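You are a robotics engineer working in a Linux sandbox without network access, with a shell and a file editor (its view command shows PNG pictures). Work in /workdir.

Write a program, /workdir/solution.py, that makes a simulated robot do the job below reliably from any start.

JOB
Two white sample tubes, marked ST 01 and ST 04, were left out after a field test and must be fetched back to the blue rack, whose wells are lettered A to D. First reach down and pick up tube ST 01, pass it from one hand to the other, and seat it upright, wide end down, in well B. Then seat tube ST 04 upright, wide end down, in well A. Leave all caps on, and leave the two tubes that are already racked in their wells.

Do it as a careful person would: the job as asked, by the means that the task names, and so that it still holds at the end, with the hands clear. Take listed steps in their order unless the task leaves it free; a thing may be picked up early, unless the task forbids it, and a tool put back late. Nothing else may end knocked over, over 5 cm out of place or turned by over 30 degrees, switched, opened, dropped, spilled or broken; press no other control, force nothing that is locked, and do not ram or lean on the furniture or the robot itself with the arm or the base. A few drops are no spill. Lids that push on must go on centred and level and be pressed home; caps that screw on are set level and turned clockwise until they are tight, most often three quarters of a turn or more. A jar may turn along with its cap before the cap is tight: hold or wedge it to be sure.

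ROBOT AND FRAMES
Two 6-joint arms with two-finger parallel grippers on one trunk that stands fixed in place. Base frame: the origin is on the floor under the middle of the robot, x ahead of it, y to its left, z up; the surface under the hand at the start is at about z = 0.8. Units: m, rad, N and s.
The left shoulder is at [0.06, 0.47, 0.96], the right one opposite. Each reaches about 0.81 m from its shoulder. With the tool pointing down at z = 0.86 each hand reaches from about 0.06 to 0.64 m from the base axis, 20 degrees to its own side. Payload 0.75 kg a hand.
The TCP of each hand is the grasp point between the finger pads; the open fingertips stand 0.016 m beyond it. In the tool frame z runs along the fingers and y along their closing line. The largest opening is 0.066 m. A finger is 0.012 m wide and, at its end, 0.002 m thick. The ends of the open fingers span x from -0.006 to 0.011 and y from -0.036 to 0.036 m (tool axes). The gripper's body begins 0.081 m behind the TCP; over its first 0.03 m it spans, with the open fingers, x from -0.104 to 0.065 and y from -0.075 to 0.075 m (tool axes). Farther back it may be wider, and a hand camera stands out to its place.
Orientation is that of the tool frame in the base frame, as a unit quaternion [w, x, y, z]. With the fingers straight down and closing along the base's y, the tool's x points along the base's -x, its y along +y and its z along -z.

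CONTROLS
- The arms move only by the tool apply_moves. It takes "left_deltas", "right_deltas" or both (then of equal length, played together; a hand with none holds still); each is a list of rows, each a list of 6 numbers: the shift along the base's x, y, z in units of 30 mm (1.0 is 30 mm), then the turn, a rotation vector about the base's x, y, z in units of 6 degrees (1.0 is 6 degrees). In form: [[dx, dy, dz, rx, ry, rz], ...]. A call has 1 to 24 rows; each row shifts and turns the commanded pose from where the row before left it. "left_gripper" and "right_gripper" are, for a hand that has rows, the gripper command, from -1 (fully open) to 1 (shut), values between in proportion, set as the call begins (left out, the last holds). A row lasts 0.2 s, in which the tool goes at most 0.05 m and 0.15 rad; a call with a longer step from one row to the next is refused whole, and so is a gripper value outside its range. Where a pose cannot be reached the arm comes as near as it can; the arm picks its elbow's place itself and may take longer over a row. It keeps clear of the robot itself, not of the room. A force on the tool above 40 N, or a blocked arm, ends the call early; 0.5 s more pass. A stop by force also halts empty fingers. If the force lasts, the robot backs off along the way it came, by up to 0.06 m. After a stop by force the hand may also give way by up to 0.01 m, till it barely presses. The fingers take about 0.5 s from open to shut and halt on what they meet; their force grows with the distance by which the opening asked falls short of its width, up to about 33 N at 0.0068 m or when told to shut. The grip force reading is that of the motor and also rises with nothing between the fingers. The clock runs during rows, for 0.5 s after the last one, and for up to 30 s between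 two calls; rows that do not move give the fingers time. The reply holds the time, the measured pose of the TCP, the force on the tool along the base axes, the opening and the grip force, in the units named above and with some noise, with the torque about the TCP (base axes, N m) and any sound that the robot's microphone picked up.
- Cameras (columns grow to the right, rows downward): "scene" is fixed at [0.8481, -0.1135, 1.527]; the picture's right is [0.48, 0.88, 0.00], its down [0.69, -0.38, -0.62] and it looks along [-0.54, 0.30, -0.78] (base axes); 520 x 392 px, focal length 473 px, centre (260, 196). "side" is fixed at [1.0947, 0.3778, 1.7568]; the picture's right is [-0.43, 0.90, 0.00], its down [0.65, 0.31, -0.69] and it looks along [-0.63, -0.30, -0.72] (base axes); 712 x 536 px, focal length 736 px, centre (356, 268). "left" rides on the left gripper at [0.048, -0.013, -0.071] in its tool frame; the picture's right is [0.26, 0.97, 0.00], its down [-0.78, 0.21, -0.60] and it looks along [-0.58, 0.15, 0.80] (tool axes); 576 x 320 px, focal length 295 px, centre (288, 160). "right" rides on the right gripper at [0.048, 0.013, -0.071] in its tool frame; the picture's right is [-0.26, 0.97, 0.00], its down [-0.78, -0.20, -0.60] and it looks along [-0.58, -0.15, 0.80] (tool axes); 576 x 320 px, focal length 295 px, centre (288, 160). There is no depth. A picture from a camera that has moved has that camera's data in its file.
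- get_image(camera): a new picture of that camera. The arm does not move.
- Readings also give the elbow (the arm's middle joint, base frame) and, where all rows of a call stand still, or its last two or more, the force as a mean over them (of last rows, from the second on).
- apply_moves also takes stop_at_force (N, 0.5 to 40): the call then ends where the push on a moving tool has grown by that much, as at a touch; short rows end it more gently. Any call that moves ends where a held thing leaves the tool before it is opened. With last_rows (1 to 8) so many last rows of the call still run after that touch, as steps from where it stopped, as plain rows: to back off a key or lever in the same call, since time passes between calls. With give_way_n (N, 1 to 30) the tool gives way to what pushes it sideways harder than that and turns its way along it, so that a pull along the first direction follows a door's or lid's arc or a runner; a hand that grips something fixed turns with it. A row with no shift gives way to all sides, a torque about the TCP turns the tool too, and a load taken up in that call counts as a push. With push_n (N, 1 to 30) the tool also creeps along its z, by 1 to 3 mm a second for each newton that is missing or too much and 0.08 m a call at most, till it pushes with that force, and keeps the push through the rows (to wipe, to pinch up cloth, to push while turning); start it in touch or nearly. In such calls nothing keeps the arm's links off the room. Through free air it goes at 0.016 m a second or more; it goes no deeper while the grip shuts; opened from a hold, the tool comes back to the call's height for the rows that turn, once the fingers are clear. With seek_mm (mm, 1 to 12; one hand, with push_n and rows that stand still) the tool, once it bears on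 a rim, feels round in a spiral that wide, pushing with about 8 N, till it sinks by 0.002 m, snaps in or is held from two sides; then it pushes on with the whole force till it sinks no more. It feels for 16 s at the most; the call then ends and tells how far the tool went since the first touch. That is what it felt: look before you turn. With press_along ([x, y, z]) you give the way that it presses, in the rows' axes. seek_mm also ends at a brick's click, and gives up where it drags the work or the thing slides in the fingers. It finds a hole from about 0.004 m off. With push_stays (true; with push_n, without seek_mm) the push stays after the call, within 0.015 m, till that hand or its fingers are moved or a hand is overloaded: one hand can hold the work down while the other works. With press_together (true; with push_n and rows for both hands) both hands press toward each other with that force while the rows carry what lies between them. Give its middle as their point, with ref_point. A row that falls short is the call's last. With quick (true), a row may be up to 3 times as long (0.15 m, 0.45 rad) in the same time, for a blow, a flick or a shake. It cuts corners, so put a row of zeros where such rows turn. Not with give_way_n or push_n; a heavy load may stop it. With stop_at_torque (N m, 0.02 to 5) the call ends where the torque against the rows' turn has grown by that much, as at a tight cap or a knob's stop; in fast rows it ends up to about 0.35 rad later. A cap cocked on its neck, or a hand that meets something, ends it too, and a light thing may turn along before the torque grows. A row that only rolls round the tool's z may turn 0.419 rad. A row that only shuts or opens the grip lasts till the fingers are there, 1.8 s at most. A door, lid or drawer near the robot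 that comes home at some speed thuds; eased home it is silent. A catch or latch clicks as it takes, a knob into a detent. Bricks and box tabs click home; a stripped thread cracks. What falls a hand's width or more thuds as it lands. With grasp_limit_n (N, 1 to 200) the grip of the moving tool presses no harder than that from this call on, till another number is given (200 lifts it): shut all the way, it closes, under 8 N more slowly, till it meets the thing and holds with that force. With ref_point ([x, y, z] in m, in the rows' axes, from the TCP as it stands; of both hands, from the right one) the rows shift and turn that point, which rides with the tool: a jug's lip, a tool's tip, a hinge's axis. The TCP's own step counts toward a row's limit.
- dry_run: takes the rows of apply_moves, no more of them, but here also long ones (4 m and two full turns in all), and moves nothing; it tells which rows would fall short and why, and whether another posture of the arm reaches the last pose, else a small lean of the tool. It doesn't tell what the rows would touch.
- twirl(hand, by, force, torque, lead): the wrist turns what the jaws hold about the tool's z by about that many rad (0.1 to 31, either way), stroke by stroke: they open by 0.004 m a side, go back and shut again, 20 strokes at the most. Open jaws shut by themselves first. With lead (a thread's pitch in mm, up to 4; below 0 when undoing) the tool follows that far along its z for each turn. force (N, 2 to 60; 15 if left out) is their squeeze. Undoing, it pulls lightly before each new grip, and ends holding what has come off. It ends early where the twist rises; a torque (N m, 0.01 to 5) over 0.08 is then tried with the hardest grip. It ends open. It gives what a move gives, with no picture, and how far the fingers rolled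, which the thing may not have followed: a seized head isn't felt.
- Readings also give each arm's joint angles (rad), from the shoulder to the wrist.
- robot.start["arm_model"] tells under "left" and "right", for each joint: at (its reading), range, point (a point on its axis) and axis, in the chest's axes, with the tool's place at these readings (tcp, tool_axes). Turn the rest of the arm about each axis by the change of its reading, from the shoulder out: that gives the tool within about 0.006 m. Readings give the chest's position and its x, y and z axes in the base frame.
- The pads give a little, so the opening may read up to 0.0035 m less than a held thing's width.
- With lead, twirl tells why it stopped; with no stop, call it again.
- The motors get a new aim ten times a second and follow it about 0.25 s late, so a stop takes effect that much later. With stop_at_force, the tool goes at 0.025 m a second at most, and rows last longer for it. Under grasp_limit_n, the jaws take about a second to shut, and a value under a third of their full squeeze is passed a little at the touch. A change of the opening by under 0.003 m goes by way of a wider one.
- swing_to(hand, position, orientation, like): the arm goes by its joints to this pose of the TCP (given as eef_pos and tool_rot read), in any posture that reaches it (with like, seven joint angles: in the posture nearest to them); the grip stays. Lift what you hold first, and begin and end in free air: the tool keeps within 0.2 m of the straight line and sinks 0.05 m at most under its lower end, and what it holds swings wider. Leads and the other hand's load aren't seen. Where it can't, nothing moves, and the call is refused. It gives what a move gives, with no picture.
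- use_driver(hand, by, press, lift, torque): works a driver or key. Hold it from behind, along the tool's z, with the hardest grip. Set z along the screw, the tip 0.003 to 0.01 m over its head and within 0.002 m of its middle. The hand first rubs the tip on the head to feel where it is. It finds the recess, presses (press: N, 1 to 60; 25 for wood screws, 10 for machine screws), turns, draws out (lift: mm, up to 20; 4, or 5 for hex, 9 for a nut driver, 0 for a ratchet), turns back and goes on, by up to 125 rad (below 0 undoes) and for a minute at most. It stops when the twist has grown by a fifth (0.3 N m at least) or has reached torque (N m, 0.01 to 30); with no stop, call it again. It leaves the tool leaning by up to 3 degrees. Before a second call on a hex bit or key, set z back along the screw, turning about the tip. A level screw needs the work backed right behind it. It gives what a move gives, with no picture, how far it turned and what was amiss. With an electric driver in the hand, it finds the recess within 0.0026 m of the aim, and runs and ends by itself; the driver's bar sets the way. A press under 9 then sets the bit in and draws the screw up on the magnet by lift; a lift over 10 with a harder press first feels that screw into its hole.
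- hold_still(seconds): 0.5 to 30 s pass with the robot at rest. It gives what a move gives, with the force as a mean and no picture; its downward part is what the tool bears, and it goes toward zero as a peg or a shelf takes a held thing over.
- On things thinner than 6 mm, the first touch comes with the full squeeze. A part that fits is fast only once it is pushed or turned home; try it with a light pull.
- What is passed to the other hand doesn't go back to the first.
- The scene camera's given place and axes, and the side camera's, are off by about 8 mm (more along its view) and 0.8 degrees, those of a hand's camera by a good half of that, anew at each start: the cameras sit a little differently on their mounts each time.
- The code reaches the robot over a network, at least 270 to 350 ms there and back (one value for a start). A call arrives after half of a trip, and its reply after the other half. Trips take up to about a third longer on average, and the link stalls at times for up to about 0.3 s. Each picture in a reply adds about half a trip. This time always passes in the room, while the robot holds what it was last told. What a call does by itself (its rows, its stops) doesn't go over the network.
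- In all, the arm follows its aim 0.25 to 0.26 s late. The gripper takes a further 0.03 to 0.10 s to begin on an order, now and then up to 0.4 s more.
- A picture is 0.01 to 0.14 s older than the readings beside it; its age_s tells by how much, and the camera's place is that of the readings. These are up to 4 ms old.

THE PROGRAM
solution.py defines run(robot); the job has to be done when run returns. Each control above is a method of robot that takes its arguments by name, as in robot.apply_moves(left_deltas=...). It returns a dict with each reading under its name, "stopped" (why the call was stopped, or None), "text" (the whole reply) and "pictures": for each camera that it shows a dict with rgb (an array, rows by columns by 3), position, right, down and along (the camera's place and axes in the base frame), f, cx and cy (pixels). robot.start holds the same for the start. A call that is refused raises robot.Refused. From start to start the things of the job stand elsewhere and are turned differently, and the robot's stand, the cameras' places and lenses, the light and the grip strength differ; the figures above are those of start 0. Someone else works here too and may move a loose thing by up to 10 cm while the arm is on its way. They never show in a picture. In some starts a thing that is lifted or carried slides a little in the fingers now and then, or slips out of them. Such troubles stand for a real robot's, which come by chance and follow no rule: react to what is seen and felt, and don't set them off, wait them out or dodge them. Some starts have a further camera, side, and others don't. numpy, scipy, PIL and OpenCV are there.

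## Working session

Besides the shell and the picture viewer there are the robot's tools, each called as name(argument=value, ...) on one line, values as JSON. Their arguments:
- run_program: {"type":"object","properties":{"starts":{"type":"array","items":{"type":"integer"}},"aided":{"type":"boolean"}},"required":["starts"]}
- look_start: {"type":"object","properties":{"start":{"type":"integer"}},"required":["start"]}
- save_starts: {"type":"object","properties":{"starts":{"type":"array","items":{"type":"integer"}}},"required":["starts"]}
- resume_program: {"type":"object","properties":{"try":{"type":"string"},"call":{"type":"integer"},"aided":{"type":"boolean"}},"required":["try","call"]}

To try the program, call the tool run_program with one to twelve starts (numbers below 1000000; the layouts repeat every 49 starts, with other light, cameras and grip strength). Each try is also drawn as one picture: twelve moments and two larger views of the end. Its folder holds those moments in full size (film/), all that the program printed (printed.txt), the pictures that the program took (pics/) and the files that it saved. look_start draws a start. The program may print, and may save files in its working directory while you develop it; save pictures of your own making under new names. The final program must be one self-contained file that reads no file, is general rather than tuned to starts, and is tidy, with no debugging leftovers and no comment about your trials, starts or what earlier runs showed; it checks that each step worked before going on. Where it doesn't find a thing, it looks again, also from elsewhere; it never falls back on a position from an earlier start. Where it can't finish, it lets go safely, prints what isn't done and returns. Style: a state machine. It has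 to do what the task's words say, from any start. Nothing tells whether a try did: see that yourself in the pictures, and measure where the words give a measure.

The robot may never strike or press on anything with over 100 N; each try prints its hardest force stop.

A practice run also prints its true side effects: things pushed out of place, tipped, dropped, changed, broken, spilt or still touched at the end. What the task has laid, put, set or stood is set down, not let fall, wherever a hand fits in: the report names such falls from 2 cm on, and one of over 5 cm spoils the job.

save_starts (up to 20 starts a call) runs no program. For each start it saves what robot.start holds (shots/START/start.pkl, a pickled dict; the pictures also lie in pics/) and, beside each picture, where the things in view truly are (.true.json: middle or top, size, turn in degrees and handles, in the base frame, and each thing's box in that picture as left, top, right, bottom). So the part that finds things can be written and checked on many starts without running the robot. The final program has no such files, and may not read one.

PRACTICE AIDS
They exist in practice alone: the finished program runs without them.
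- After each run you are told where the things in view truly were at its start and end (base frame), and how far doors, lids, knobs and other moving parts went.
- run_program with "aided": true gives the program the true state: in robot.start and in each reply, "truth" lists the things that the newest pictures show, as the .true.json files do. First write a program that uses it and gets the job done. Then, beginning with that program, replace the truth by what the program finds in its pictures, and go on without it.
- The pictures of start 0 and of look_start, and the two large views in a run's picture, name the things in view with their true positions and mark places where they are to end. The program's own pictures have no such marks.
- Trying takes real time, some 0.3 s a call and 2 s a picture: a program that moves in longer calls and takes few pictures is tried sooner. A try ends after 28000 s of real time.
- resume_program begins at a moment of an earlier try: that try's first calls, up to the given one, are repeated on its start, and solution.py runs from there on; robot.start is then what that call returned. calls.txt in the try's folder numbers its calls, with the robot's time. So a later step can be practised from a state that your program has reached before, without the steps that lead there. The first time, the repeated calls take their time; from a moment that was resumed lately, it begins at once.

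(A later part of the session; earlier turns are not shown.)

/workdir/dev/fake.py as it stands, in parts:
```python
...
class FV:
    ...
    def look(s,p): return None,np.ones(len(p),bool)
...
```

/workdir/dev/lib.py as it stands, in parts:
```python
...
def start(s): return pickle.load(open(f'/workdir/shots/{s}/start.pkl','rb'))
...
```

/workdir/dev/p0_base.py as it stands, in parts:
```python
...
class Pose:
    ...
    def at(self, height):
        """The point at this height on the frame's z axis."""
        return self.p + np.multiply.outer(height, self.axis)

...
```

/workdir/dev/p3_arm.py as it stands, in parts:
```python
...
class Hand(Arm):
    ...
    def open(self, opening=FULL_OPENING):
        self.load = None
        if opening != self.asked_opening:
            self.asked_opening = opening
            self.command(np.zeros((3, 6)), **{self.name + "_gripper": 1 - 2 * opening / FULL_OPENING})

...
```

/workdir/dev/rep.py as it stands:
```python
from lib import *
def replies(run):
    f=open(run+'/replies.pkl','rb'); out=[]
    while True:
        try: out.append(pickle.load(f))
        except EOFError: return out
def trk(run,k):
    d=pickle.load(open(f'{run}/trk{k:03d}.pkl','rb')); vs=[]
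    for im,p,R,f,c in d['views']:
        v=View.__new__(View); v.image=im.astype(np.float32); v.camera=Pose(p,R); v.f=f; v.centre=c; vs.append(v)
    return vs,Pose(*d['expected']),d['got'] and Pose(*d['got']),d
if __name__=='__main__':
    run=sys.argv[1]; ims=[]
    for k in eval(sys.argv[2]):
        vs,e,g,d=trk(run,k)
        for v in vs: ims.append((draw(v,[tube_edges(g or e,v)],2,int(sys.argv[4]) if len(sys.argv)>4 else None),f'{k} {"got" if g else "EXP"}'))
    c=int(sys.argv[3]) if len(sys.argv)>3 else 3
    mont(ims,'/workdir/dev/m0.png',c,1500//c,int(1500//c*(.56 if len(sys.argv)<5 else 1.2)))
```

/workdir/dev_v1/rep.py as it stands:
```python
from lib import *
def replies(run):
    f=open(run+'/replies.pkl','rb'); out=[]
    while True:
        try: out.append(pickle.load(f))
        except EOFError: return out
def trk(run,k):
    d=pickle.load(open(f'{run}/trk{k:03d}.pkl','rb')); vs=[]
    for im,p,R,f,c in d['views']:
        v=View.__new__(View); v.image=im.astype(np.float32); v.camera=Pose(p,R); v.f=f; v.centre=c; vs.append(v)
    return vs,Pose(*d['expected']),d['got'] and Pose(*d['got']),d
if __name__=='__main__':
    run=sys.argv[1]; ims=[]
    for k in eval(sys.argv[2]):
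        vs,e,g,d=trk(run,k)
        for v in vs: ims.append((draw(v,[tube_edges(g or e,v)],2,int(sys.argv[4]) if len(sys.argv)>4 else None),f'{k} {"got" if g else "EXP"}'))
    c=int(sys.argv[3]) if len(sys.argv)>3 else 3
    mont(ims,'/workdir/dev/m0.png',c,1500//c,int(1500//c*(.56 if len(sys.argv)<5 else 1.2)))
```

```bash
cd /workdir/dev; python rep.py ../runs/015_start45 "[35,38]" 3 130; cat p1_vision.py
```

```text
# -------------------------------------------------------------------- pictures

BRIGHTER = np.ones(3) / 3
LESS_BLUE = np.array([0.8, 0.2, -0.5])
ANY_CHANGE = np.zeros(3)


class View:
    """A picture, its camera's pose, a mask of the pixels that show the room, and the hand, if any, that took it."""

    def __init__(self, picture, hand=None):
        self.hand = hand
        rgb = np.asarray(picture["rgb"], np.float32)[..., :3]
        self.image = np.dstack([rgb, np.ones(rgb.shape[:2], np.float32)])
        self.camera = Pose(picture["position"], Rotation.from_matrix(np.column_stack(
            [picture["right"], picture["down"], picture["along"]])).as_matrix())
        self.f = picture["f"]
        self.centre = np.array([picture["cx"], picture["cy"]]) - 0.5

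    def project(self, points):
        q = self.camera.local(points)
        return q[..., :2] / np.maximum(q[..., 2:], 1e-4) * self.f + self.centre

    def rays(self, pixels):
        return unit(np.insert((pixels - self.centre) / self.f, 2, 1.0, -1)) @ self.camera.R.T

    def pixel_size(self, point):
        return max(self.camera.local(point)[2], 0.02) / self.f

    def sample(self, pixels):
        """The colours at these pixels, and whether each is in sight."""
        flat = np.clip(pixels.reshape(-1, 2), -9, 9999).astype(np.float32)
        padded = np.pad(flat, ((0, -len(flat) % 512), (0, 0))).reshape(-1, 512, 2)
        found = cv2.remap(self.image, padded, None, cv2.INTER_LINEAR).reshape(-1, 4)
        found = found[:len(flat)].reshape(*pixels.shape[:-1], 4)
        return found[..., :3], found[..., 3] > 0.99

    def look(self, points):
        return self.sample(self.project(points))

    def hide(self, corners, margin=0):
        """Masks the convex body with these corners."""
        corners = corners[self.camera.local(corners)[:, 2] > 0.005]
        if len(corners) > 2:
            hull = cv2.convexHull(self.project(corners).round().astype(np.int32))
            mask = np.zeros(self.image.shape[:2], np.uint8)
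            cv2.fillConvexPoly(mask, hull, 1)
            cv2.polylines(mask, [hull], True, 1, 2 * margin + 1)
            self.image[mask > 0, 3] = 0

    def without(self, spheres, target):
        """A copy in which those spheres are masked that are nearer than the target point."""
        view = copy.copy(self)
        mask = np.ones(self.image.shape[:2], np.uint8)
        nearer = length(spheres[:, :3] - self.camera.p) < length(target - self.camera.p)
        for sphere in spheres[nearer & (self.camera.local(spheres[:, :3])[:, 2] > 2 * spheres[:, 3])]:
            cv2.circle(mask, self.project(sphere[:3]).round().astype(int).tolist(),
                       int(sphere[3] / self.pixel_size(sphere[:3])), 0, -1)
        view.image = np.dstack([self.image[..., :3], self.image[..., 3] * mask])
        return view


class Edges:
    """Short stretches of a model's edges, each with the colour change expected across it."""
    STEPS = np.linspace(0.1, 0.9, 7)

    def __init__(self):
        self.points, self.across, self.change = [], [], []

    def add(self, points, across, change):
        self.points.append(points)
        self.across.append(np.broadcast_to(across, points.shape))
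        self.change.append(change)

    def line(self, a, b, across, change, pieces=1):
        for i in range(pieces):
            self.add(a + np.outer((i + self.STEPS) / pieces, b - a), across, change)

    def arc(self, centre, first, second, radius, span, change, across=None):
        angles = span[0] + self.STEPS * (span[1] - span[0])
        radial = np.outer(np.cos(angles), first) + np.outer(np.sin(angles), second)
        self.add(centre + radius * radial, radial if across is None else across, change)

    def drop(self, is_hidden):
        keep = ~is_hidden(np.array(self.points)).any(1)
        self.points, self.across, self.change = (
            list(itertools.compress(part, keep)) for part in (self.points, self.across, self.change))


def measure_edges(view, edges, pivot, offsets, blur):
    """Per stretch in sight: the edge strength at each pixel offset across it, and the
    pixels that it travels per unit of shift and of turn about the pivot."""
    points, across, change = map(np.array, (edges.points, edges.across, edges.change))
    if not len(points):
        return np.zeros((0, len(offsets))), np.zeros((0, 6))
    pixels = view.project(points)
    normals = unit(np.gradient(pixels, axis=1))[..., ::-1] * [1, -1]
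    outward = view.project(points + 1e-4 * across) - pixels
    normals *= np.sign((normals * outward).sum((1, 2)))[:, None, None]
    colours, seen = view.sample(pixels[:, :, None] + normals[:, :, None] * offsets[:, None])
    clear = seen.all(1)
    pitch = offsets[1] - offsets[0]
    slope = gaussian_filter1d(colours.mean(1), blur / pitch, axis=1, order=1, mode="nearest") / pitch
    strength = np.where(change.any(1)[:, None], np.maximum(np.einsum("ntc,nc->nt", slope, change), 0),
                        np.sqrt((slope ** 2).mean(2)))
    blind = maximum_filter1d(~clear, int(4 / pitch) + 1, axis=1)
    strength[blind] = 0
    middle = len(Edges.STEPS) // 2
    centre, normal = points[:, middle], normals[:, middle]
    shift = np.stack([((view.project(centre + 1e-5 * e) - pixels[:, middle]) * normal).sum(1) / 1e-5
                      for e in np.eye(3)], 1)
    usable = ~blind[:, len(offsets) // 2] & (view.camera.local(centre)[:, 2] > 0.02)
    return strength[usable], np.hstack([shift, np.cross(centre - pivot, shift)])[usable]


class Fit:
    """A fitted pose, with how many of its edges were in sight and how many were found."""

    def __init__(self, pose, in_sight=0, found=0):
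        self.pose, self.in_sight, self.found = pose, in_sight, found
        self.likeness = self.merit = 0
        self.support = found / max(in_sight, 1)


def fit_edges(views, model, pose, anchor, slack, prior=None, reaches=(5, 3, 2)):
    """Moves a model until its edges lie on those of the pictures.

    model(pose, view) gives its Edges. The anchor is the model's point about which it is
    turned; slack (6 x 6) is the covariance of that point's shift and turn from the prior pose.
    """
    prior = prior or pose
    stiffness = np.linalg.inv(slack)
    fit = Fit(pose)
    for reach in reaches:
        pivot = pose.point(anchor)
        offsets = np.arange(-reach - 3, reach + 3.1, 0.5)
        strength, motion = (np.vstack(part) for part in zip(
            *(measure_edges(view, model(pose, view), pivot, offsets, max(0.8, reach / 5)) for view in views)))
        if len(motion) < 6:
            return Fit(pose)
        drift = (prior @ Pose(anchor)).step_to(pose @ Pose(anchor))
        merit = strength / (strength + 10)
        rows = np.arange(len(motion))
        basis = np.linalg.cholesky(np.linalg.inv(stiffness + motion.T @ motion * 8 / len(rows) / reach ** 2))

        def score(trials):
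            steps = trials @ basis.T
            places = np.clip((steps @ motion.T - offsets[0]) * 2, 0, len(offsets) - 1).round().astype(int)
            return merit[rows, places].sum(1) - 0.1 * ((steps + drift) @ stiffness * (steps + drift)).sum(1)

        step = basis @ anneal(score, np.zeros(6), np.ones(6), count=600)[0] if reach > 2 else np.zeros(6)
        before, here, after = strength[:, :-2], strength[:, 1:-1], strength[:, 2:]
        peaks = (here > before) & (here >= after) & (np.minimum(before, after) > 0)
        places = offsets[1:-1] + 0.25 * (after - before) / np.maximum(2 * here - before - after, 1e-6)
        for _ in range(4):
            misses = places - (motion @ step)[:, None]
            weights = peaks * merit[:, 1:-1] / (1 + (misses / 0.8) ** 2) ** 2
            best = weights.argmax(1)
            weight = weights[rows, best] / 0.35 ** 2
            normal = stiffness + motion.T @ (motion * weight[:, None])
            step = np.linalg.solve(normal, motion.T @ (weight * places[rows, best]) - stiffness @ drift)
        pose = pose.nudged(step, pivot)
        found = peaks[rows, best] & (np.abs(misses[rows, best]) < 1) & (here[rows, best] > 3)
        fit = Fit(pose, len(rows), int(found.sum()))
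    return fit


def slack_of(shift, tilt):
    return np.diag(np.r_[np.broadcast_to(shift, 3), np.broadcast_to(tilt, 3)] ** 2)


def facing(points, axes, camera):
    """Directions square to an axis: toward the camera, and sideways to it."""
    toward = camera - points
    toward = unit(toward - (toward * axes).sum(-1, keepdims=True) * axes)
    return toward, np.cross(axes, toward)


def add_outline(edges, view, centre, axis, radius, heights, change, pieces=1):
    """Adds both outlines of a cylinder."""
    toward, side = facing(centre, axis, view.camera.p)
    lean = min(radius / max((view.camera.p - centre) @ toward, radius), 0.9)
    for sign in (-1, 1):
        out = lean * toward + sign * np.sqrt(1 - lean ** 2) * side
        low, high = (centre + h * axis + radius * out for h in heights)
        edges.line(low, high, out, change, pieces)


# ---------------------------------------------------------------------- fingers

def finger_outline(side, opening):
    """A finger's outline as its hand's camera sees it, in the tool frame."""
    outline = np.array([[0.0130, 0.0088, -0.002], [0.0092, 0.0015, 0.016], [0.0080, -0.0002, 0.016],
                        [-0.0005, -0.0002, 0.016], [-0.0067, 0.0014, -0.002]])
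    return (outline + [0, opening / 2, 0]) * [1, side, 1]


def finger_corners(side, opening):
    """Corners of a wedge that encloses a finger, in the tool frame."""
    corners = np.array([(x, y, z) for z, xs, ys in ((0.016, (-0.001, 0.010), (0, 0.002)),
                                                    (-0.045, (-0.022, 0.027), (0, 0.024)))
                        for x in xs for y in ys])
    return (corners + [0, opening / 2, 0]) * [1, side, 1]


def fit_fingers(view, tool, opening):
    """Finds the tool frame from the dark outline of the open fingers."""
    def model(pose, _):
        edges = Edges()
        for side in (-1, 1):
            a, b, c, d, e = pose.point(finger_outline(side, opening))
            edges.line(a, b, pose.R[:, 0], BRIGHTER, 3)
            edges.line(c, d, pose.axis, BRIGHTER, 2)
            edges.line(d, e, -pose.R[:, 0], BRIGHTER, 3)
        return edges

    edges = model(tool, view)
    points = np.array(edges.points)[:, 3]
    pixels = view.project(points)
    along = unit(view.project(np.array(edges.points)[:, 4]) - pixels)[:, ::-1] * [1, -1]
    outward = view.project(points + 1e-3 * np.array(edges.across)[:, 3]) - pixels
    normals = along * np.sign((along * outward).sum(1, keepdims=True))

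    def score(shifts):
        pixels = view.project(points + shifts[:, None])
        total = 0
        for gap in (3, 7):
            outer, inner = (np.log(view.sample(pixels + s * gap * normals)[0].mean(-1) + 25) for s in (1, -1))
            total = total + np.clip(outer - inner, -0.7, 0.7).mean(1) - 0.3 * inner.mean(1)
        return total

    shift = anneal(score, np.zeros(3), np.full(3, 0.005), rounds=7, count=1500)[0]
    return fit_edges([view], model, tool.shifted(shift), np.zeros(3), slack_of(0.005, 0.5 * DEG), tool,
                     (8, 5, 3, 2))


# ------------------------------------------------------------------------ tubes
# A tube's frame has its origin in the middle of the foot and z toward the cap.

TUBE_LENGTH = 0.195
FOOT_RADIUS = 0.0205
SHAFT_RADIUS = 0.0095
CAP_RADIUS = 0.011
TUBE_MIDDLE, DARK_BAND = 0.125, 0.17
# Height and radius of the places by which a tube is known.
TUBE_SPOTS = np.array([
    (0.058, 0.0145), (0.081, 0.0100),                                       # collar, brown band
    (0.096, 0.0095), (0.111, 0.0095), (0.126, 0.0095), (0.141, 0.0095), (0.156, 0.0095),  # shaft
    (0.168, 0.0090), (0.187, 0.0110)])                                      # dark band, cap
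TUBE_MARKS = np.outer([0.06, 0.18], UP)
TUBE_SPHERES = np.vstack([rod((0, 0, 0.012), (0, 0, 0.012), FOOT_RADIUS + 0.002, 1),
                          rod((0, 0, 0.035), (0, 0, 0.055), 0.016, 2), rod((0, 0, 0.075), (0, 0, 0.186), 0.012, 9)])


def tube_pose(middle, axis, like=None):
    axis, like = unit(axis), like or Pose()
    return Pose(middle - TUBE_MIDDLE * axis, swing(like.axis, axis) @ like.R)


def tube_likeness(view, middles, axes):
    """How much the picture looks like a tube at each of these places: 0 to 1."""
    toward, side = (v[:, None, None] for v in facing(middles, axes, view.camera.p))
    heights, radii = TUBE_SPOTS.T[:, :, None, None]
    lateral = np.array([-1.4, -0.55, 0, 0.55, 1.4])[:, None]
    forward = np.sqrt(np.maximum(1 - lateral ** 2, 0))
    colours, seen = view.look(middles[:, None, None] + (heights - TUBE_MIDDLE) * axes[:, None, None]
                              + radii * (lateral * side + forward * toward))
    logs = np.log(colours + 20)
    light = logs.mean(-1)[:, :, 1:4]
    shown = seen[:, :, 1:4].all(-1)

    def step(bright, dark, full):
        contrast = np.clip((light[:, bright] - light[:, dark]) / full, -1, 1)
        return np.where(shown[:, bright] & shown[:, dark], (contrast.mean(1) + contrast.min(1)) / 2, 0.3)

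    bands = step(6, 7, 0.5) + step(8, 7, 0.5) + step(2, 1, 0.3) + 0.7 * step(0, 1, 0.3)
    outline = np.abs(logs[:, :, [0, 4]] - logs[:, :, [1, 3]]).max(-1)
    outline = np.where(seen[:, :, [0, 4]] & seen[:, :, [1, 3]], ramp(outline, 0.25), 0.3).mean(1).min(1)
    shaft = light[:, 2:7].max(-1)
    both = shown[:, 2:6] & shown[:, 3:7]
    uneven = np.where(both, ramp(np.abs(np.diff(shaft)), 0.4), 0.3).mean(1)
    tint = np.where(shown[:, 2:7], ramp(np.ptp(logs[:, 2:7, 1:4], axis=-1).min(-1), 0.5), 0.3).mean(1)
    murky = np.where(shown[:, 2:7], ramp(np.log(130) - shaft, 0.8), 0.2).mean(1)
    return (bands + 2 * outline - 2 * uneven - tint - 2 * murky) / 5.7


def tube_edges(pose, view):
    edges = Edges()
    for radius, heights, pieces in ((0.0137, (0.018, 0.046), 2), (0.0145, (0.053, 0.063), 1),
                                    (0.0101, (0.076, 0.088), 1), (SHAFT_RADIUS, (0.090, 0.162), 5),
                                    (0.0088, (0.167, 0.175), 1), (CAP_RADIUS, (0.179, 0.192), 1)):
        add_outline(edges, view, pose.p, pose.axis, radius, heights, ANY_CHANGE, pieces)
    toward, side = facing(pose.at(TUBE_MIDDLE), pose.axis, view.camera.p)
    eye = pose.local(view.camera.p)[2]
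    rings = [(0.0890, SHAFT_RADIUS, BRIGHTER), (0.1630, SHAFT_RADIUS, -BRIGHTER), (0.0522, 0.0135, BRIGHTER),
             (0.1775, CAP_RADIUS if eye > 0.1775 else 0.0088, BRIGHTER)]
    for (height, radius, change), span in itertools.product(rings, ((-0.9, 0), (0, 0.9))):
        edges.arc(pose.at(height), toward, side, radius, span, change, pose.axis)
    if eye > 0:
        for start in np.arange(-4, 4) * 0.45:
            edges.arc(pose.p, toward, side, FOOT_RADIUS, (start, start + 0.45), ANY_CHANGE)
    return edges


def fit_tube(views, middle, axis, slack, prior=None):
    """Fits a tube from a rough place; gives the fit, with its likeness and its merit in all."""
    def likeness(middles, axes):
        return np.mean([tube_likeness(view, middles, unit(axes)) for view in views], 0)

    spread = np.minimum(np.sqrt(np.diag(slack)), np.r_[[0.003] * 3, [3 * DEG] * 3])
    best, _ = anneal(lambda x: likeness(x[:, :3], x[:, 3:]), np.r_[middle, axis], spread, rounds=4, count=150)
    reach = int(np.clip(0.004 / min(view.pixel_size(middle) for view in views), 3, 12))
    fit = fit_edges(views, tube_edges, tube_pose(best[:3], best[3:], prior), TUBE_MIDDLE * UP, slack,
                    prior or tube_pose(middle, axis), (reach, 3, 2))
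    fit.likeness = likeness(fit.pose.at(TUBE_MIDDLE)[None], fit.pose.axis[None])[0]
    fit.merit = fit.likeness + fit.support
    return fit


def search_tubes(view, middles, axes, slack, most):
    """The tubes that a picture shows at or near any of the given trial places."""
    within = view.look(middles + 0.03 * axes)[1] | view.look(middles - 0.03 * axes)[1]
    middles, axes = middles[within], axes[within]
    scores = np.zeros(len(middles))
    for i in range(0, len(middles), 4000):
        scores[i:i + 4000] = tube_likeness(view, middles[i:i + 4000], axes[i:i + 4000])
    fits = []
    while len(fits) < most and scores.max(initial=0) > 0.3:
        i = np.argmax(scores)
        fits.append(fit_tube([view], middles[i], axes[i], slack))
        sight = unit(middles[i] - view.camera.p)
        scores[length(np.cross(middles - middles[i], sight)) < 0.015] = -1
    return [fit for fit in fits if fit.merit > 1.35 and fit.support > 0.7 and fit.found > 15]


def standing_tubes(view):
    """The fits of the tubes that a view shows upright on the table."""
    unsure = 0.008 if view.hand else 0
    middles = table_grid(0.004, TUBE_MIDDLE).reshape(-1, 3)
    middles += RANDOM.normal(size=(len(middles), 1)) * unsure * UP
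    axes = unit(UP + RANDOM.normal(size=middles.shape) * unsure * 3)
    fits = search_tubes(view, middles, axes, slack_of((0.01, 0.01, 0.003 + unsure), 0.7 * DEG + 3 * unsure), 7)
    for fit in fits:
        fit.pose = Pose((*fit.pose.at(TUBE_MIDDLE)[:2], TABLE_Z))
    return fits


def fallen_tubes(view):
    """The fits of the tubes that a view shows lying or leaning, sought round its darkest spots."""
    grid = table_grid(0.002, 0.012)
    colours, seen = view.look(grid)
    light = np.log(colours.mean(-1) + 20)
    darkness = seen * (gaussian_filter(light, 6) - gaussian_filter(light, 2))
    peaks = np.argsort(-darkness * (darkness == maximum_filter(darkness, 7)), axis=None)[:60]
    fits = []
    for leaning in (False, True):
        count = 80000 if leaning else 20000
        rises = RANDOM.uniform(-15, 80, count) * DEG if leaning else np.full(count, -3 * DEG)
        axes = (about(2, RANDOM.uniform(-np.pi, np.pi, count)) @ about(1, -rises))[..., 0]
        heights = np.maximum(FOOT_RADIUS * np.cos(rises) + DARK_BAND * np.sin(rises), 0.011)
        heights += TABLE_Z + leaning * RANDOM.uniform(0, WELL_RIM, count)
        rays = grid.reshape(-1, 3)[RANDOM.choice(peaks, count)] + RANDOM.normal(0, 0.002, (count, 3)) - view.camera.p
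        bands = view.camera.p + rays * ((heights - view.camera.p[2]) / rays[:, 2])[:, None]
        slack = slack_of(0.02, 5 * DEG) if leaning else slack_of((0.01, 0.01, 0.008 if view.hand else 0.002), 2 * DEG)
        for fit in search_tubes(view, bands + (TUBE_MIDDLE - DARK_BAND) * axes, axes, slack, 4):
            fit.merit -= 0.1 * leaning
            fits.append(fit)
    return fits


def track_tube(views, expected, shift, tilt):
    """The tube within about this shift and tilt of where it is expected, or None."""
    slack = slack_of(shift, tilt)
    draws = RANDOM.normal(size=(8000, 6)) * 1.2
    middles = expected.at(TUBE_MIDDLE) + draws[:, :3] * shift
    axes = unit(expected.axis + draws[:, 3:] * tilt)
    scores = np.mean([tube_likeness(view, middles, axes) for view in views], 0) - 0.005 * (draws ** 2).sum(1)
    fits = [fit_tube(views, expected.at(TUBE_MIDDLE), expected.axis, slack, expected)]
    for _ in range(3):
        i = np.argmax(scores)
        fits.append(fit_tube(views, middles[i], axes[i], slack, expected))
        scores[length(middles - middles[i]) < np.max(shift) / 2] = -9
    best = max(fits, key=lambda fit: fit.merit + 0.01 * fit.found)
    if len(views) > 1:
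        borne_out = best.merit > 0.95 and sum(shows_tube(view, best.pose) for view in views) > 1
    else:
        borne_out = best.merit > 1.05 and best.support > 0.6 and best.found >= 8
    return best if borne_out else None


def shows_tube(view, pose):
    """Whether a picture bears out a tube in just this pose."""
    fit = fit_edges([view], tube_edges, pose, TUBE_MIDDLE * UP, slack_of(0.0005, 0.3 * DEG), reaches=(2,))
    return fit.found >= 9 and fit.support > 0.6


# ------------------------------------------------------------------------- rack
# The rack's frame lies on the table amid the wells, with y toward A and the letters at -x.

WELL_Y = {"A": 0.099, "B": 0.033, "C": -0.033, "D": -0.099}
OCCUPIED = ["C", "D"]
WELL_FLOOR, WELL_RIM = 0.008, 0.038
WELL_DEPTH = WELL_RIM - WELL_FLOOR
WELL_RADIUS, WALL_RADIUS = 0.0239, 0.0272
PLATE = np.array([(-0.0453, -0.1344), (0.037, -0.1344), (0.037, 0.1344), (-0.0453, 0.1344)])
RACK_SPHERES = np.vstack([rod((x, -0.115, 0.015), (x, 0.115, 0.015), 0.026, 9) for x in (-0.016, 0.012)])


def well_pose(rack, letter):
    return rack @ Pose([0, WELL_Y[letter], WELL_FLOOR])


def blueness(colours):
    return ramp((colours[..., 2] - colours[..., 0]) / (colours[..., 2] + colours[..., 0] + 20) - 0.12, 0.15)


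def rack_likeness(view, poses):
    """How much the picture looks like the rack in each of these poses: 0 to 1."""
    def rectangle(margin):
        corners = PLATE + np.sign(PLATE) * margin
        return np.vstack([np.linspace(corners[i - 1], corners[i], 6 + 6 * (i % 2 == 0), endpoint=False)
                          for i in range(4)])

    rims = [(0.02 * np.cos(a), y + 0.02 * np.sin(a), WELL_RIM) for y in WELL_Y.values() for a in range(6)]
    inside = np.vstack([np.insert(rectangle(-0.006), 2, WELL_FLOOR, 1), rims])
    outside = np.insert(np.vstack([rectangle(0.008), rectangle(0.025)]), 2, 0.004, 1)
    total = 0
    for points, sign in ((inside, 1), (outside, -1)):
        colours, seen = view.look(poses.point(points))
        total = total + np.where(seen, sign * (blueness(colours) - 0.5), 0).mean(1)
    return total


def rack_edges(pose, view):
    edges = Edges()
    x, y = pose.R[:, 0], pose.R[:, 1]
    eye = pose.local(view.camera.p)
    for well in WELL_Y.values():
        centre = pose.point([0, well, WELL_RIM])
        toward, side = facing(centre, pose.axis, view.camera.p)
        for start in np.arange(-6, 6) * np.pi / 6:
            span = (start, start + np.pi / 6)
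            near = abs(start + np.pi / 12) < np.pi / 2
            edges.arc(centre, toward, side, WELL_RADIUS, span, BRIGHTER)
            edges.arc(centre, toward, side, WALL_RADIUS, span, -BRIGHTER if near else ANY_CHANGE)
        add_outline(edges, view, pose.point([0, well, 0]), pose.axis, WALL_RADIUS, (0.012, 0.034), ANY_CHANGE)
    for a, b in zip(PLATE, np.roll(PLATE, -1, 0)):
        out = unit(np.array([b[1] - a[1], a[0] - b[0]]))
        faces_camera = (eye[:2] - a) @ out > 0
        for height, change in (((0.0076, -BRIGHTER), (0.0017, LESS_BLUE)) if faces_camera
                               else ((0.0076, LESS_BLUE),)):
            edges.line(pose.point([*a, height]), pose.point([*b, height]), out[0] * x + out[1] * y, change,
                       round(np.linalg.norm(b - a) / 0.027))

    def behind_a_wall(points):
        local = pose.local(points)
        sight = (eye - local) / np.maximum(eye[2] - local[..., 2:], 1e-3)
        rises = np.maximum(WELL_RIM - local[..., 2:], 0) * np.linspace(0.1, 1, 8)
        passing = local[..., None, :2] + rises[..., None] * sight[..., None, :2]
        distance = np.min([np.hypot(passing[..., 0], passing[..., 1] - well) for well in WELL_Y.values()], 0)
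        return (distance.min(-1) < WALL_RADIUS - 0.0005) & (local[..., 2] < WELL_RIM - 0.004)

    edges.drop(behind_a_wall)
    return edges


def hide_near_wall(view, well):
    """Masks the part of a well's wall that lies between the camera and a tube in the well."""
    toward, side = facing(well.p, well.axis, view.camera.p)
    for start in np.arange(-3, 3) * np.pi / 6:
        view.hide(np.array([well.at(height) + radius * (np.cos(a) * toward + np.sin(a) * side)
                            for a in (start, start + np.pi / 6) for radius in (WELL_RADIUS, WALL_RADIUS)
                            for height in (-WELL_FLOOR, WELL_DEPTH)]), 1)


def fit_rack(view, rack, pivot, shift, tilt):
    """The rack as a picture shows it, within about this shift, and this tilt about the pivot,
    of where it is expected; None if it is not there."""
    spread = np.sqrt(np.diag(slack_of(shift, tilt)))

    def score(steps):
        return rack_likeness(view, rack.nudged(steps, pivot)) - 0.004 * ((steps / spread) ** 2).sum(1)

    reach, fits = int(np.clip(0.008 / view.pixel_size(rack.p), 4, 12)), []
    for rounds in (0, 7, 7):
        step = anneal(score, np.zeros(6), spread, rounds, 400)[0] if rounds else np.zeros(6)
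        fit = fit_edges([view], rack_edges, rack.nudged(step, pivot), rack.local(pivot), slack_of(shift, tilt), rack,
                        (reach, 4, 3, 2))
        if fit.support > 0.55 and fit.found > 18 and rack_likeness(view, fit.pose[None]) > 0.15:
            fits.append(fit)
            if fit.support > 0.8:
                break
    return max(fits, key=lambda fit: fit.found * fit.support, default=None)


def search_rack(view):
    """The rack anywhere on the table: its fits, each way round and a well farther either way, with their merits."""
    rows, columns = np.nonzero(blueness(view.image) * view.image[..., 3] > 0.9)
    rays = view.rays(np.column_stack([columns, rows]))
    rays = rays[rays[:, 2] < -0.1]
    places = view.camera.p + rays * ((TABLE_Z + 0.02 - view.camera.p[2]) / rays[:, 2:])
    places = places[within_work_area(places)]
    if len(places) < 50:
        return []
    trials = Pose(places[RANDOM.integers(len(places), size=8000)] - 0.02 * UP,
                  about(2, RANDOM.uniform(-np.pi / 2, np.pi / 2, 8000)))
    best = trials[np.argmax(rack_likeness(view, trials))]
    fits = []
    for half_turn, along in itertools.product((0, np.pi), (-0.066, 0, 0.066)):
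        trial = best @ Pose((0, along, 0), about(2, half_turn))
        fit = fit_rack(view, trial, trial.p, (0.015, 0.015, 0.008), (DEG, DEG, 6 * DEG))
        if fit:
            middles = np.array([well_pose(fit.pose, letter).at(TUBE_MIDDLE) for letter in OCCUPIED])
            fit.merit = fit.found * fit.support + 40 * tube_likeness(view, middles, np.tile(UP, (2, 1))).sum()
            fits.append(fit)
    return fits
```

View /workdir/dev/m0.png

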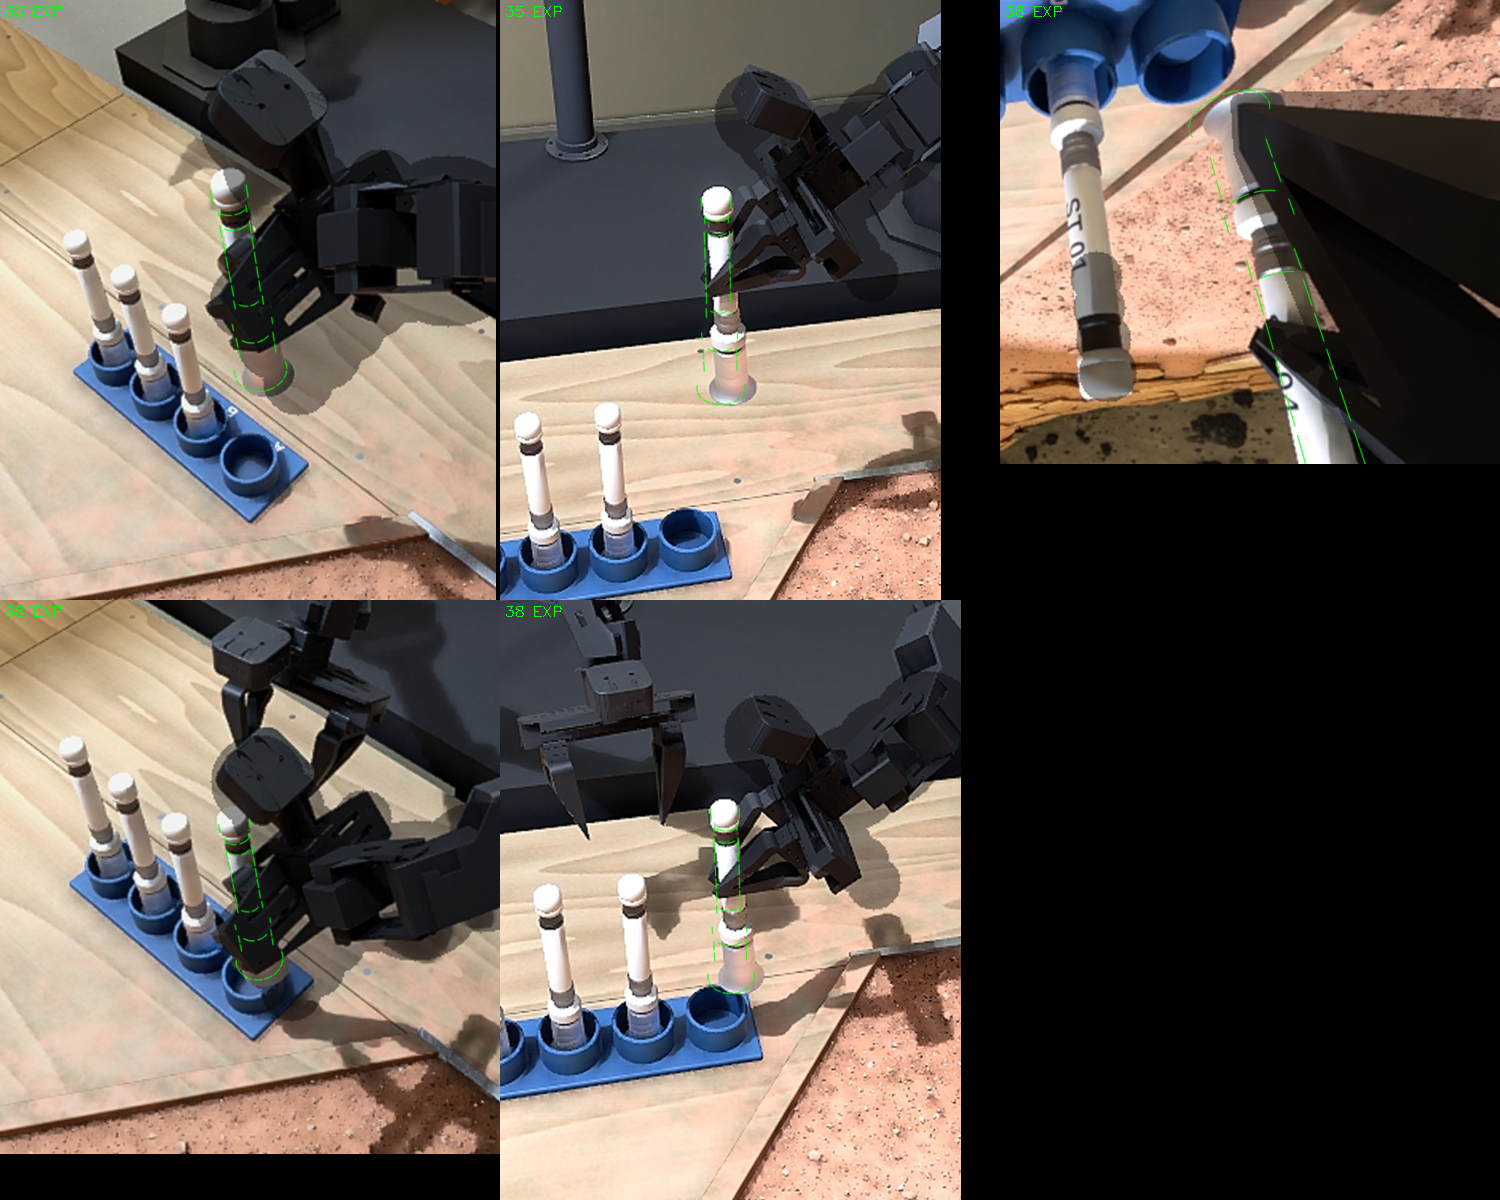

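```bash
cd /workdir/dev; cat > t27.py <<'E'
from rep import *
import glob,re
for run in sorted(glob.glob('../runs/01[3-5]_*')):
    out=[]; state=''; last=None
    for l in open(run+'/log.txt'):
        if '==' in l:
            state=l.split('==')[1].split()[0]
            if state=='LOWER' and last:
                vs,e,g,d=trk(run,last)
                out.append(' '.join('%.2f'%v.look((g or e).at(np.linspace(0.03,0.19,17)))[1].mean() for v in vs))
        m=re.search(r'track (\d+) ',l)
        if m: last=int(m.group(1))
    print(run[8:],' | '.join(out))
E
python t27.py
```

```text
013_start14 0.71 1.00 1.00 | 0.82 1.00 0.71
013_start26 0.88 1.00 1.00 | 0.82 1.00 0.88
013_start27 0.76 1.00 1.00 | 0.76 1.00 0.35
013_start28 0.88 1.00 1.00 | 0.88 1.00 0.53
013_start29 0.82 1.00 1.00 | 0.53 1.00 1.00
013_start30 0.47 1.00 1.00 | 0.82 1.00 1.00 | 0.71 1.00 1.00
013_start31 0.82 1.00 0.00 | 0.65 1.00 0.00
013_start32 0.82 1.00 1.00 | 0.71 1.00 1.00
013_start33 1.00 1.00 0.12 | 0.82 1.00 0.00
013_start34 0.82 1.00 | 0.71 1.00 0.35
014_start35 0.47 1.00 | 0.76 1.00
014_start36 0.82 1.00 | 0.65 1.00
014_start38 1.00 1.00 | 0.71 1.00
014_start39 0.82 1.00 | 0.71 1.00
014_start40 0.88 1.00 | 0.71 1.00
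014_start42 0.65 1.00 | 0.88 1.00
015_start44 0.88 1.00 0.82 | 0.88 1.00 0.18
015_start45 0.76 0.65 1.00 | 0.71 0.82 1.00
015_start46 0.82 0.82 0.94 | 0.76 1.00 1.00
```

```bash
cd /workdir; python - <<'E'
import pickle,glob,numpy as np
P={}
for f in glob.glob('shots/*/start.pkl'):
    s=pickle.load(open(f,'rb')); P[int(f.split('/')[1])]={k:np.round(v['position'],2).tolist() for k,v in s['pictures'].items() if k in('scene','side')}
sc=np.array([p['scene'] for p in P.values()]); print(len(P),sc.min(0),sc.max(0),sc.std(0))
sd=np.array([p['side'] for p in P.values() if 'side' in p]); print(len(sd),sd.min(0),sd.max(0))
print(sorted(P)); print(P.get(45),P.get(46),P.get(44))
print(np.round(np.sort(sc[:,1]),2))
E
```

```text
60 [ 0.66 -0.69  1.32] [1.28 0.56 2.02] [0.1406161  0.26884547 0.15858217]
60 [-0.26 -0.7   1.32] [1.61 0.94 2.3 ]
[0, 1, 2, 3, 4, 5, 6, 7, 8, 9, 10, 11, 12, 13, 14, 15, 16, 17, 18, 19, 20, 21, 22, 23, 24, 25, 26, 27, 28, 29, 30, 31, 32, 33, 34, 35, 36, 37, 38, 39, 40, 41, 42, 43, 44, 45, 46, 47, 48, 49, 50, 51, 52, 53, 54, 55, 56, 57, 58, 59]
{'scene': [0.77, 0.37, 1.54], 'side': [1.22, -0.07, 1.64]} {'scene': [0.84, -0.25, 1.52], 'side': [1.2, 0.19, 1.77]} {'scene': [1.1, -0.04, 1.78], 'side': [0.78, 0.43, 1.53]}
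[-0.69 -0.65 -0.57 -0.55 -0.46 -0.45 -0.45 -0.44 -0.44 -0.41 -0.41 -0.36
 -0.33 -0.31 -0.29 -0.29 -0.28 -0.27 -0.27 -0.25 -0.25 -0.25 -0.25 -0.24
 -0.23 -0.22 -0.22 -0.22 -0.22 -0.21 -0.21 -0.18 -0.18 -0.16 -0.16 -0.15
 -0.13 -0.13 -0.12 -0.11 -0.1  -0.09 -0.09 -0.08 -0.07 -0.06 -0.05 -0.04
 -0.04  0.02  0.09  0.09  0.2   0.28  0.33  0.37  0.4   0.43  0.52  0.56]
```

save_starts(starts=[100,101,102,1000,1001,1002,5000,5001,12345,23456,99999,100000,100001,250000,500000,500001,777777,900000,999998,999999])

```text
shots/100: start.pkl, pics/000_scene.true.json, pics/000_right.true.json, pics/000_left.true.json, pics/000_side.true.json
shots/101: start.pkl, pics/000_scene.true.json, pics/000_right.true.json, pics/000_left.true.json, pics/000_side.true.json
shots/102: start.pkl, pics/000_scene.true.json, pics/000_right.true.json, pics/000_left.true.json, pics/000_side.true.json
shots/1000: start.pkl, pics/000_scene.true.json, pics/000_right.true.json, pics/000_left.true.json, pics/000_side.true.json
shots/1001: start.pkl, pics/000_scene.true.json, pics/000_right.true.json, pics/000_left.true.json, pics/000_side.true.json
shots/1002: start.pkl, pics/000_scene.true.json, pics/000_right.true.json, pics/000_left.true.json, pics/000_side.true.json
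shots/5000: start.pkl, pics/000_scene.true.json, pics/000_right.true.json, pics/000_left.true.json, pics/000_side.true.json
shots/5001: start.pkl, pics/000_scene.true.json, pics/000_right.true.json, pics/000_left.true.json, pics/000_side.true.json
shots/12345: start.pkl, pics/000_scene.true.json, pics/000_right.true.json, pics/000_left.true.json, pics/000_side.true.json
shots/23456: start.pkl, pics/000_scene.true.json, pics/000_right.true.json, pics/000_left.true.json, pics/000_side.true.json
shots/99999: start.pkl, pics/000_scene.true.json, pics/000_right.true.json, pics/000_left.true.json, pics/000_side.true.json
shots/100000: start.pkl, pics/000_scene.true.json, pics/000_right.true.json, pics/000_left.true.json, pics/000_side.true.json
shots/100001: start.pkl, pics/000_scene.true.json, pics/000_right.true.json, pics/000_left.true.json, pics/000_side.true.json
shots/250000: start.pkl, pics/000_scene.true.json, pics/000_right.true.json, pics/000_left.true.json, pics/000_side.true.json
shots/500000: start.pkl, pics/000_scene.true.json, pics/000_right.true.json, pics/000_left.true.json, pics/000_side.true.json
shots/500001: start.pkl, pics/000_scene.true.json, pics/000_right.true.json, pics/000_left.true.json, pics/000_side.true.json
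shots/777777: start.pkl, pics/000_scene.true.json, pics/000_right.true.json, pics/000_left.true.json, pics/000_side.true.json
shots/900000: start.pkl, pics/000_scene.true.json, pics/000_right.true.json, pics/000_left.true.json, pics/000_side.true.json
shots/999998: start.pkl, pics/000_scene.true.json, pics/000_right.true.json, pics/000_left.true.json, pics/000_side.true.json
shots/999999: start.pkl, pics/000_scene.true.json, pics/000_right.true.json, pics/000_left.true.json, pics/000_side.true.json
```

```bash
cd /workdir; python - <<'E'
import pickle,glob,numpy as np
for f in sorted(glob.glob('shots/*/start.pkl'),key=lambda f:int(f.split('/')[1]))[60:]:
    s=pickle.load(open(f,'rb')); print(f.split('/')[1],{k:(np.round(v['position'],2).tolist(),v['rgb'].shape[1],round(v['f'])) for k,v in s['pictures'].items() if k in('scene','side')},np.round(s['chest position'],3))
E
```

```text
100 {'scene': ([0.97, 0.34, 1.7], 520, 405), 'side': ([0.98, -0.22, 1.97], 712, 736)} [-0.    0.    0.96]
101 {'scene': ([0.94, -0.07, 1.43], 520, 462), 'side': ([0.83, -0.69, 1.64], 712, 736)} [-0.   -0.    0.96]
102 {'scene': ([1.42, -0.36, 1.95], 520, 538), 'side': ([0.88, -0.14, 1.48], 712, 590)} [ 0.   -0.    0.96]
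1000 {'scene': ([1.11, -0.51, 1.63], 520, 538), 'side': ([0.92, 0.5, 1.71], 712, 547)} [0.   0.   0.96]
1001 {'scene': ([0.98, -0.07, 1.38], 520, 521), 'side': ([0.43, -0.49, 1.38], 712, 720)} [-0.    0.    0.96]
1002 {'scene': ([1.1, -0.0, 1.48], 520, 472), 'side': ([0.36, -0.46, 1.48], 712, 596)} [ 0.   -0.    0.96]
5000 {'scene': ([1.01, 0.28, 1.66], 520, 417), 'side': ([0.65, -0.41, 1.48], 712, 532)} [-0.   -0.    0.96]
5001 {'scene': ([0.98, -0.02, 1.37], 520, 488), 'side': ([0.79, -0.52, 1.82], 712, 736)} [ 0.   -0.    0.96]
12345 {'scene': ([1.33, -0.24, 1.52], 520, 538), 'side': ([0.97, 0.36, 1.44], 712, 696)} [ 0.   -0.    0.96]
23456 {'scene': ([1.25, -0.35, 2.16], 520, 538), 'side': ([0.83, -0.42, 1.36], 712, 608)} [ 0.   -0.    0.96]
99999 {'scene': ([0.99, -0.32, 1.85], 520, 538), 'side': ([1.01, 0.22, 1.43], 712, 728)} [-0.   -0.    0.96]
100000 {'scene': ([0.96, -0.29, 1.34], 520, 472), 'side': ([1.38, 0.27, 1.51], 712, 736)} [ 0.   -0.    0.96]
100001 {'scene': ([0.93, -0.2, 1.41], 520, 481), 'side': ([0.7, 0.63, 1.4], 712, 736)} [0.   0.   0.96]
250000 {'scene': ([0.99, 0.15, 1.38], 520, 538), 'side': ([0.9, -0.32, 1.85], 712, 736)} [-0.    0.    0.96]
500000 {'scene': ([0.95, -0.23, 1.43], 520, 474), 'side': ([0.85, 0.96, 1.44], 712, 625)} [-0.    0.    0.96]
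500001 {'scene': ([1.12, -0.2, 1.8], 520, 538), 'side': ([0.44, -0.42, 1.54], 712, 661)} [-0.   -0.    0.96]
777777 {'scene': ([0.93, -0.19, 1.41], 520, 489), 'side': ([0.79, 0.9, 1.63], 712, 736)} [-0.   -0.    0.96]
900000 {'scene': ([0.84, -0.19, 1.48], 520, 465), 'side': ([0.53, 0.45, 1.58], 712, 736)} [0.   0.   0.96]
999998 {'scene': ([0.9, 0.02, 1.72], 520, 454), 'side': ([0.86, 0.67, 1.72], 712, 736)} [ 0.   -0.    0.96]
999999 {'scene': ([0.43, -0.22, 1.71], 520, 338), 'side': ([0.79, 0.69, 1.72], 712, 736)} [ 0.   -0.    0.96]
```

```bash
cd /workdir/dev; cat t25.py; cat lib.py | head -40; wc -l fake.py t24.py
```

```text
import os; os.environ['OMP_NUM_THREADS']='1'; os.environ['OPENBLAS_NUM_THREADS']='1'
from lib import *
cv2.setNumThreads(1)
class Still:
    class Refused(Exception): pass
    def __init__(s,n,noside):
        s.start=start(n)
        if noside: s.start['pictures'].pop('side',None)
    def get_image(s,camera): return s.start
if __name__=='__main__':
  noside=int(sys.argv[1]); out=[]
  for n in range(60):
    r=Still(n,noside); w=World(r); rack,loose=truth(n); views=list(w.fixed_views()); T=time.time()
    ok=w.find_rack(views)
    if not ok: print(n,'no rack'); continue
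    w.tubes=[Tube(),Tube()]
    fits=[fit for view in views for fit in standing_tubes(view.without(w.arm_spheres(view),FAR_OFF))]
    ok=w.find_tubes(views); off=w.rack.p-rack.p
    errs=[round(1000*min(length(t.pose.p-off-p) for p,_ in loose)) if not t.lost else None for t in w.tubes]
    tp=[p+off for p,_ in loose]+[t.pose.p for t in w.racked]
    fp=[round(f.merit,2) for f in fits if min(length((f.pose.p-p)[:2]) for p in tp)>.035]
    ff=[(round(f.merit,2),np.round(f.pose.at(.125),2).tolist(),round(f.pose.axis[2],2)) for view in views for f in fallen_tubes(w.unblocked(view,FAR_OFF))]
    st=[];mv=[]
    for t in w.resting():
        for v in views:
            vv=w.view_of(v,t)
            if w.stays(v,t) is None: continue
            f=fit_tube([vv],t.middle,t.pose.axis,slack_of(.004,DEG),t.pose); st.append((f.merit,1000*length(f.pose.at(.125)-t.middle),n))
            if t in w.tubes:
                for k in range(3):
                    a=RANDOM.uniform(0,7); d=RANDOM.uniform(.02,.1); p=t.pose.shifted(d*np.array([np.cos(a),np.sin(a),0]))
                    f=fit_tube([vv],p.at(.125),p.axis,slack_of(.004,DEG),p); mv.append((f.merit*(length(f.pose.p-p.p)<.012),d))
    out.append((st,mv))
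    if not ok or max(e or 0 for e in errs)>8 or fp or ff or length(off)>.035 or abs(w.rack.R[1,0])>.03: print(n,len(views),'off',np.round(off[:2]*1000),'yaw %.1f'%(np.arcsin(w.rack.R[1,0])/DEG),errs,'fp',fp,'fallen',ff,flush=True)
  st=np.concatenate([o[0] for o in out]); mv=np.array([m for o in out for m in o[1]])
  print('stay',len(st),np.round(st[np.argsort(st[:,0])[:6]],2).tolist(),np.round(st[np.argsort(-st[:,1])[:6]],1).tolist(),'moved',len(mv),np.round(mv[np.argsort(-mv[:,0])[:8]],2).tolist())
import glob,pickle,json,os,sys,time
sys.path.insert(0,'/workdir/dev')
for _f in sorted(glob.glob('/workdir/dev/p[0-9]_*.py')): exec(compile(open(_f).read(),_f,'exec'))
from mont import mont
def q2R(q): return Rotation.from_quat([q[1],q[2],q[3],q[0]]).as_matrix()
def start(s): return pickle.load(open(f'/workdir/shots/{s}/start.pkl','rb'))
def truth(s):
    T={}
    for f in glob.glob(f'/workdir/shots/{s}/pics/*.true.json'):
        for t in json.load(open(f))['things']: T[(t['name'],tuple(t.get('centre',t.get('top'))))]=t
    A=[np.array(k[1]) for k in T if k[0]=='rack well A'][0]
    loose=sorted([(np.array(k[1])-[0,0,.095],t['yaw']) for k,t in T.items() if k[0]=='sample tube' and k[1][2]<.9],key=lambda a:-a[0][0])
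    return Pose(A-[0,.099,.008]),loose
def draw(view,edgesets,k=2,box=None):
    im=cv2.resize(view.image[...,:3]*(.6+.4*view.image[...,3:]),None,fx=k,fy=k,interpolation=cv2.INTER_CUBIC).clip(0,255).astype(np.uint8).copy(); allp=[]
    for e in edgesets:
        for p in e.points:
            uv=(view.project(p)+.5)*k-.5
            if np.abs(uv).max()<5000: cv2.polylines(im,[(uv*16).astype(np.int32)],False,(0,255,0),1,cv2.LINE_AA,4); allp.append(uv)
    if box and allp:
        a=np.vstack(allp); lo=np.maximum(a.min(0)-box*k,0).astype(int); hi=(a.max(0)+box*k).astype(int)
        c=im[lo[1]:hi[1],lo[0]:hi[0]]
        if c.size: im=c
    return im
def hand_view(pic,r,h,cal=None):
    """returns view with camera corrected by finger calibration"""
    v=View(pic); tool=Pose(r[h+'_eef_pos'],q2R(r[h+'_tool_rot']))
    if cal is None:
        f=fit_fingers(v,tool,r[h+'_width']); cal=f.pose.inverse()@v.camera; v.ffit=f
    v.camera=tool@cal; v.cal=cal; v.tool=tool
    for s in(-1,1): v.hide(tool.point(finger_corners(s,r[h+'_width'])),3)
    return v
  66 fake.py
  23 t24.py
  89 total
```

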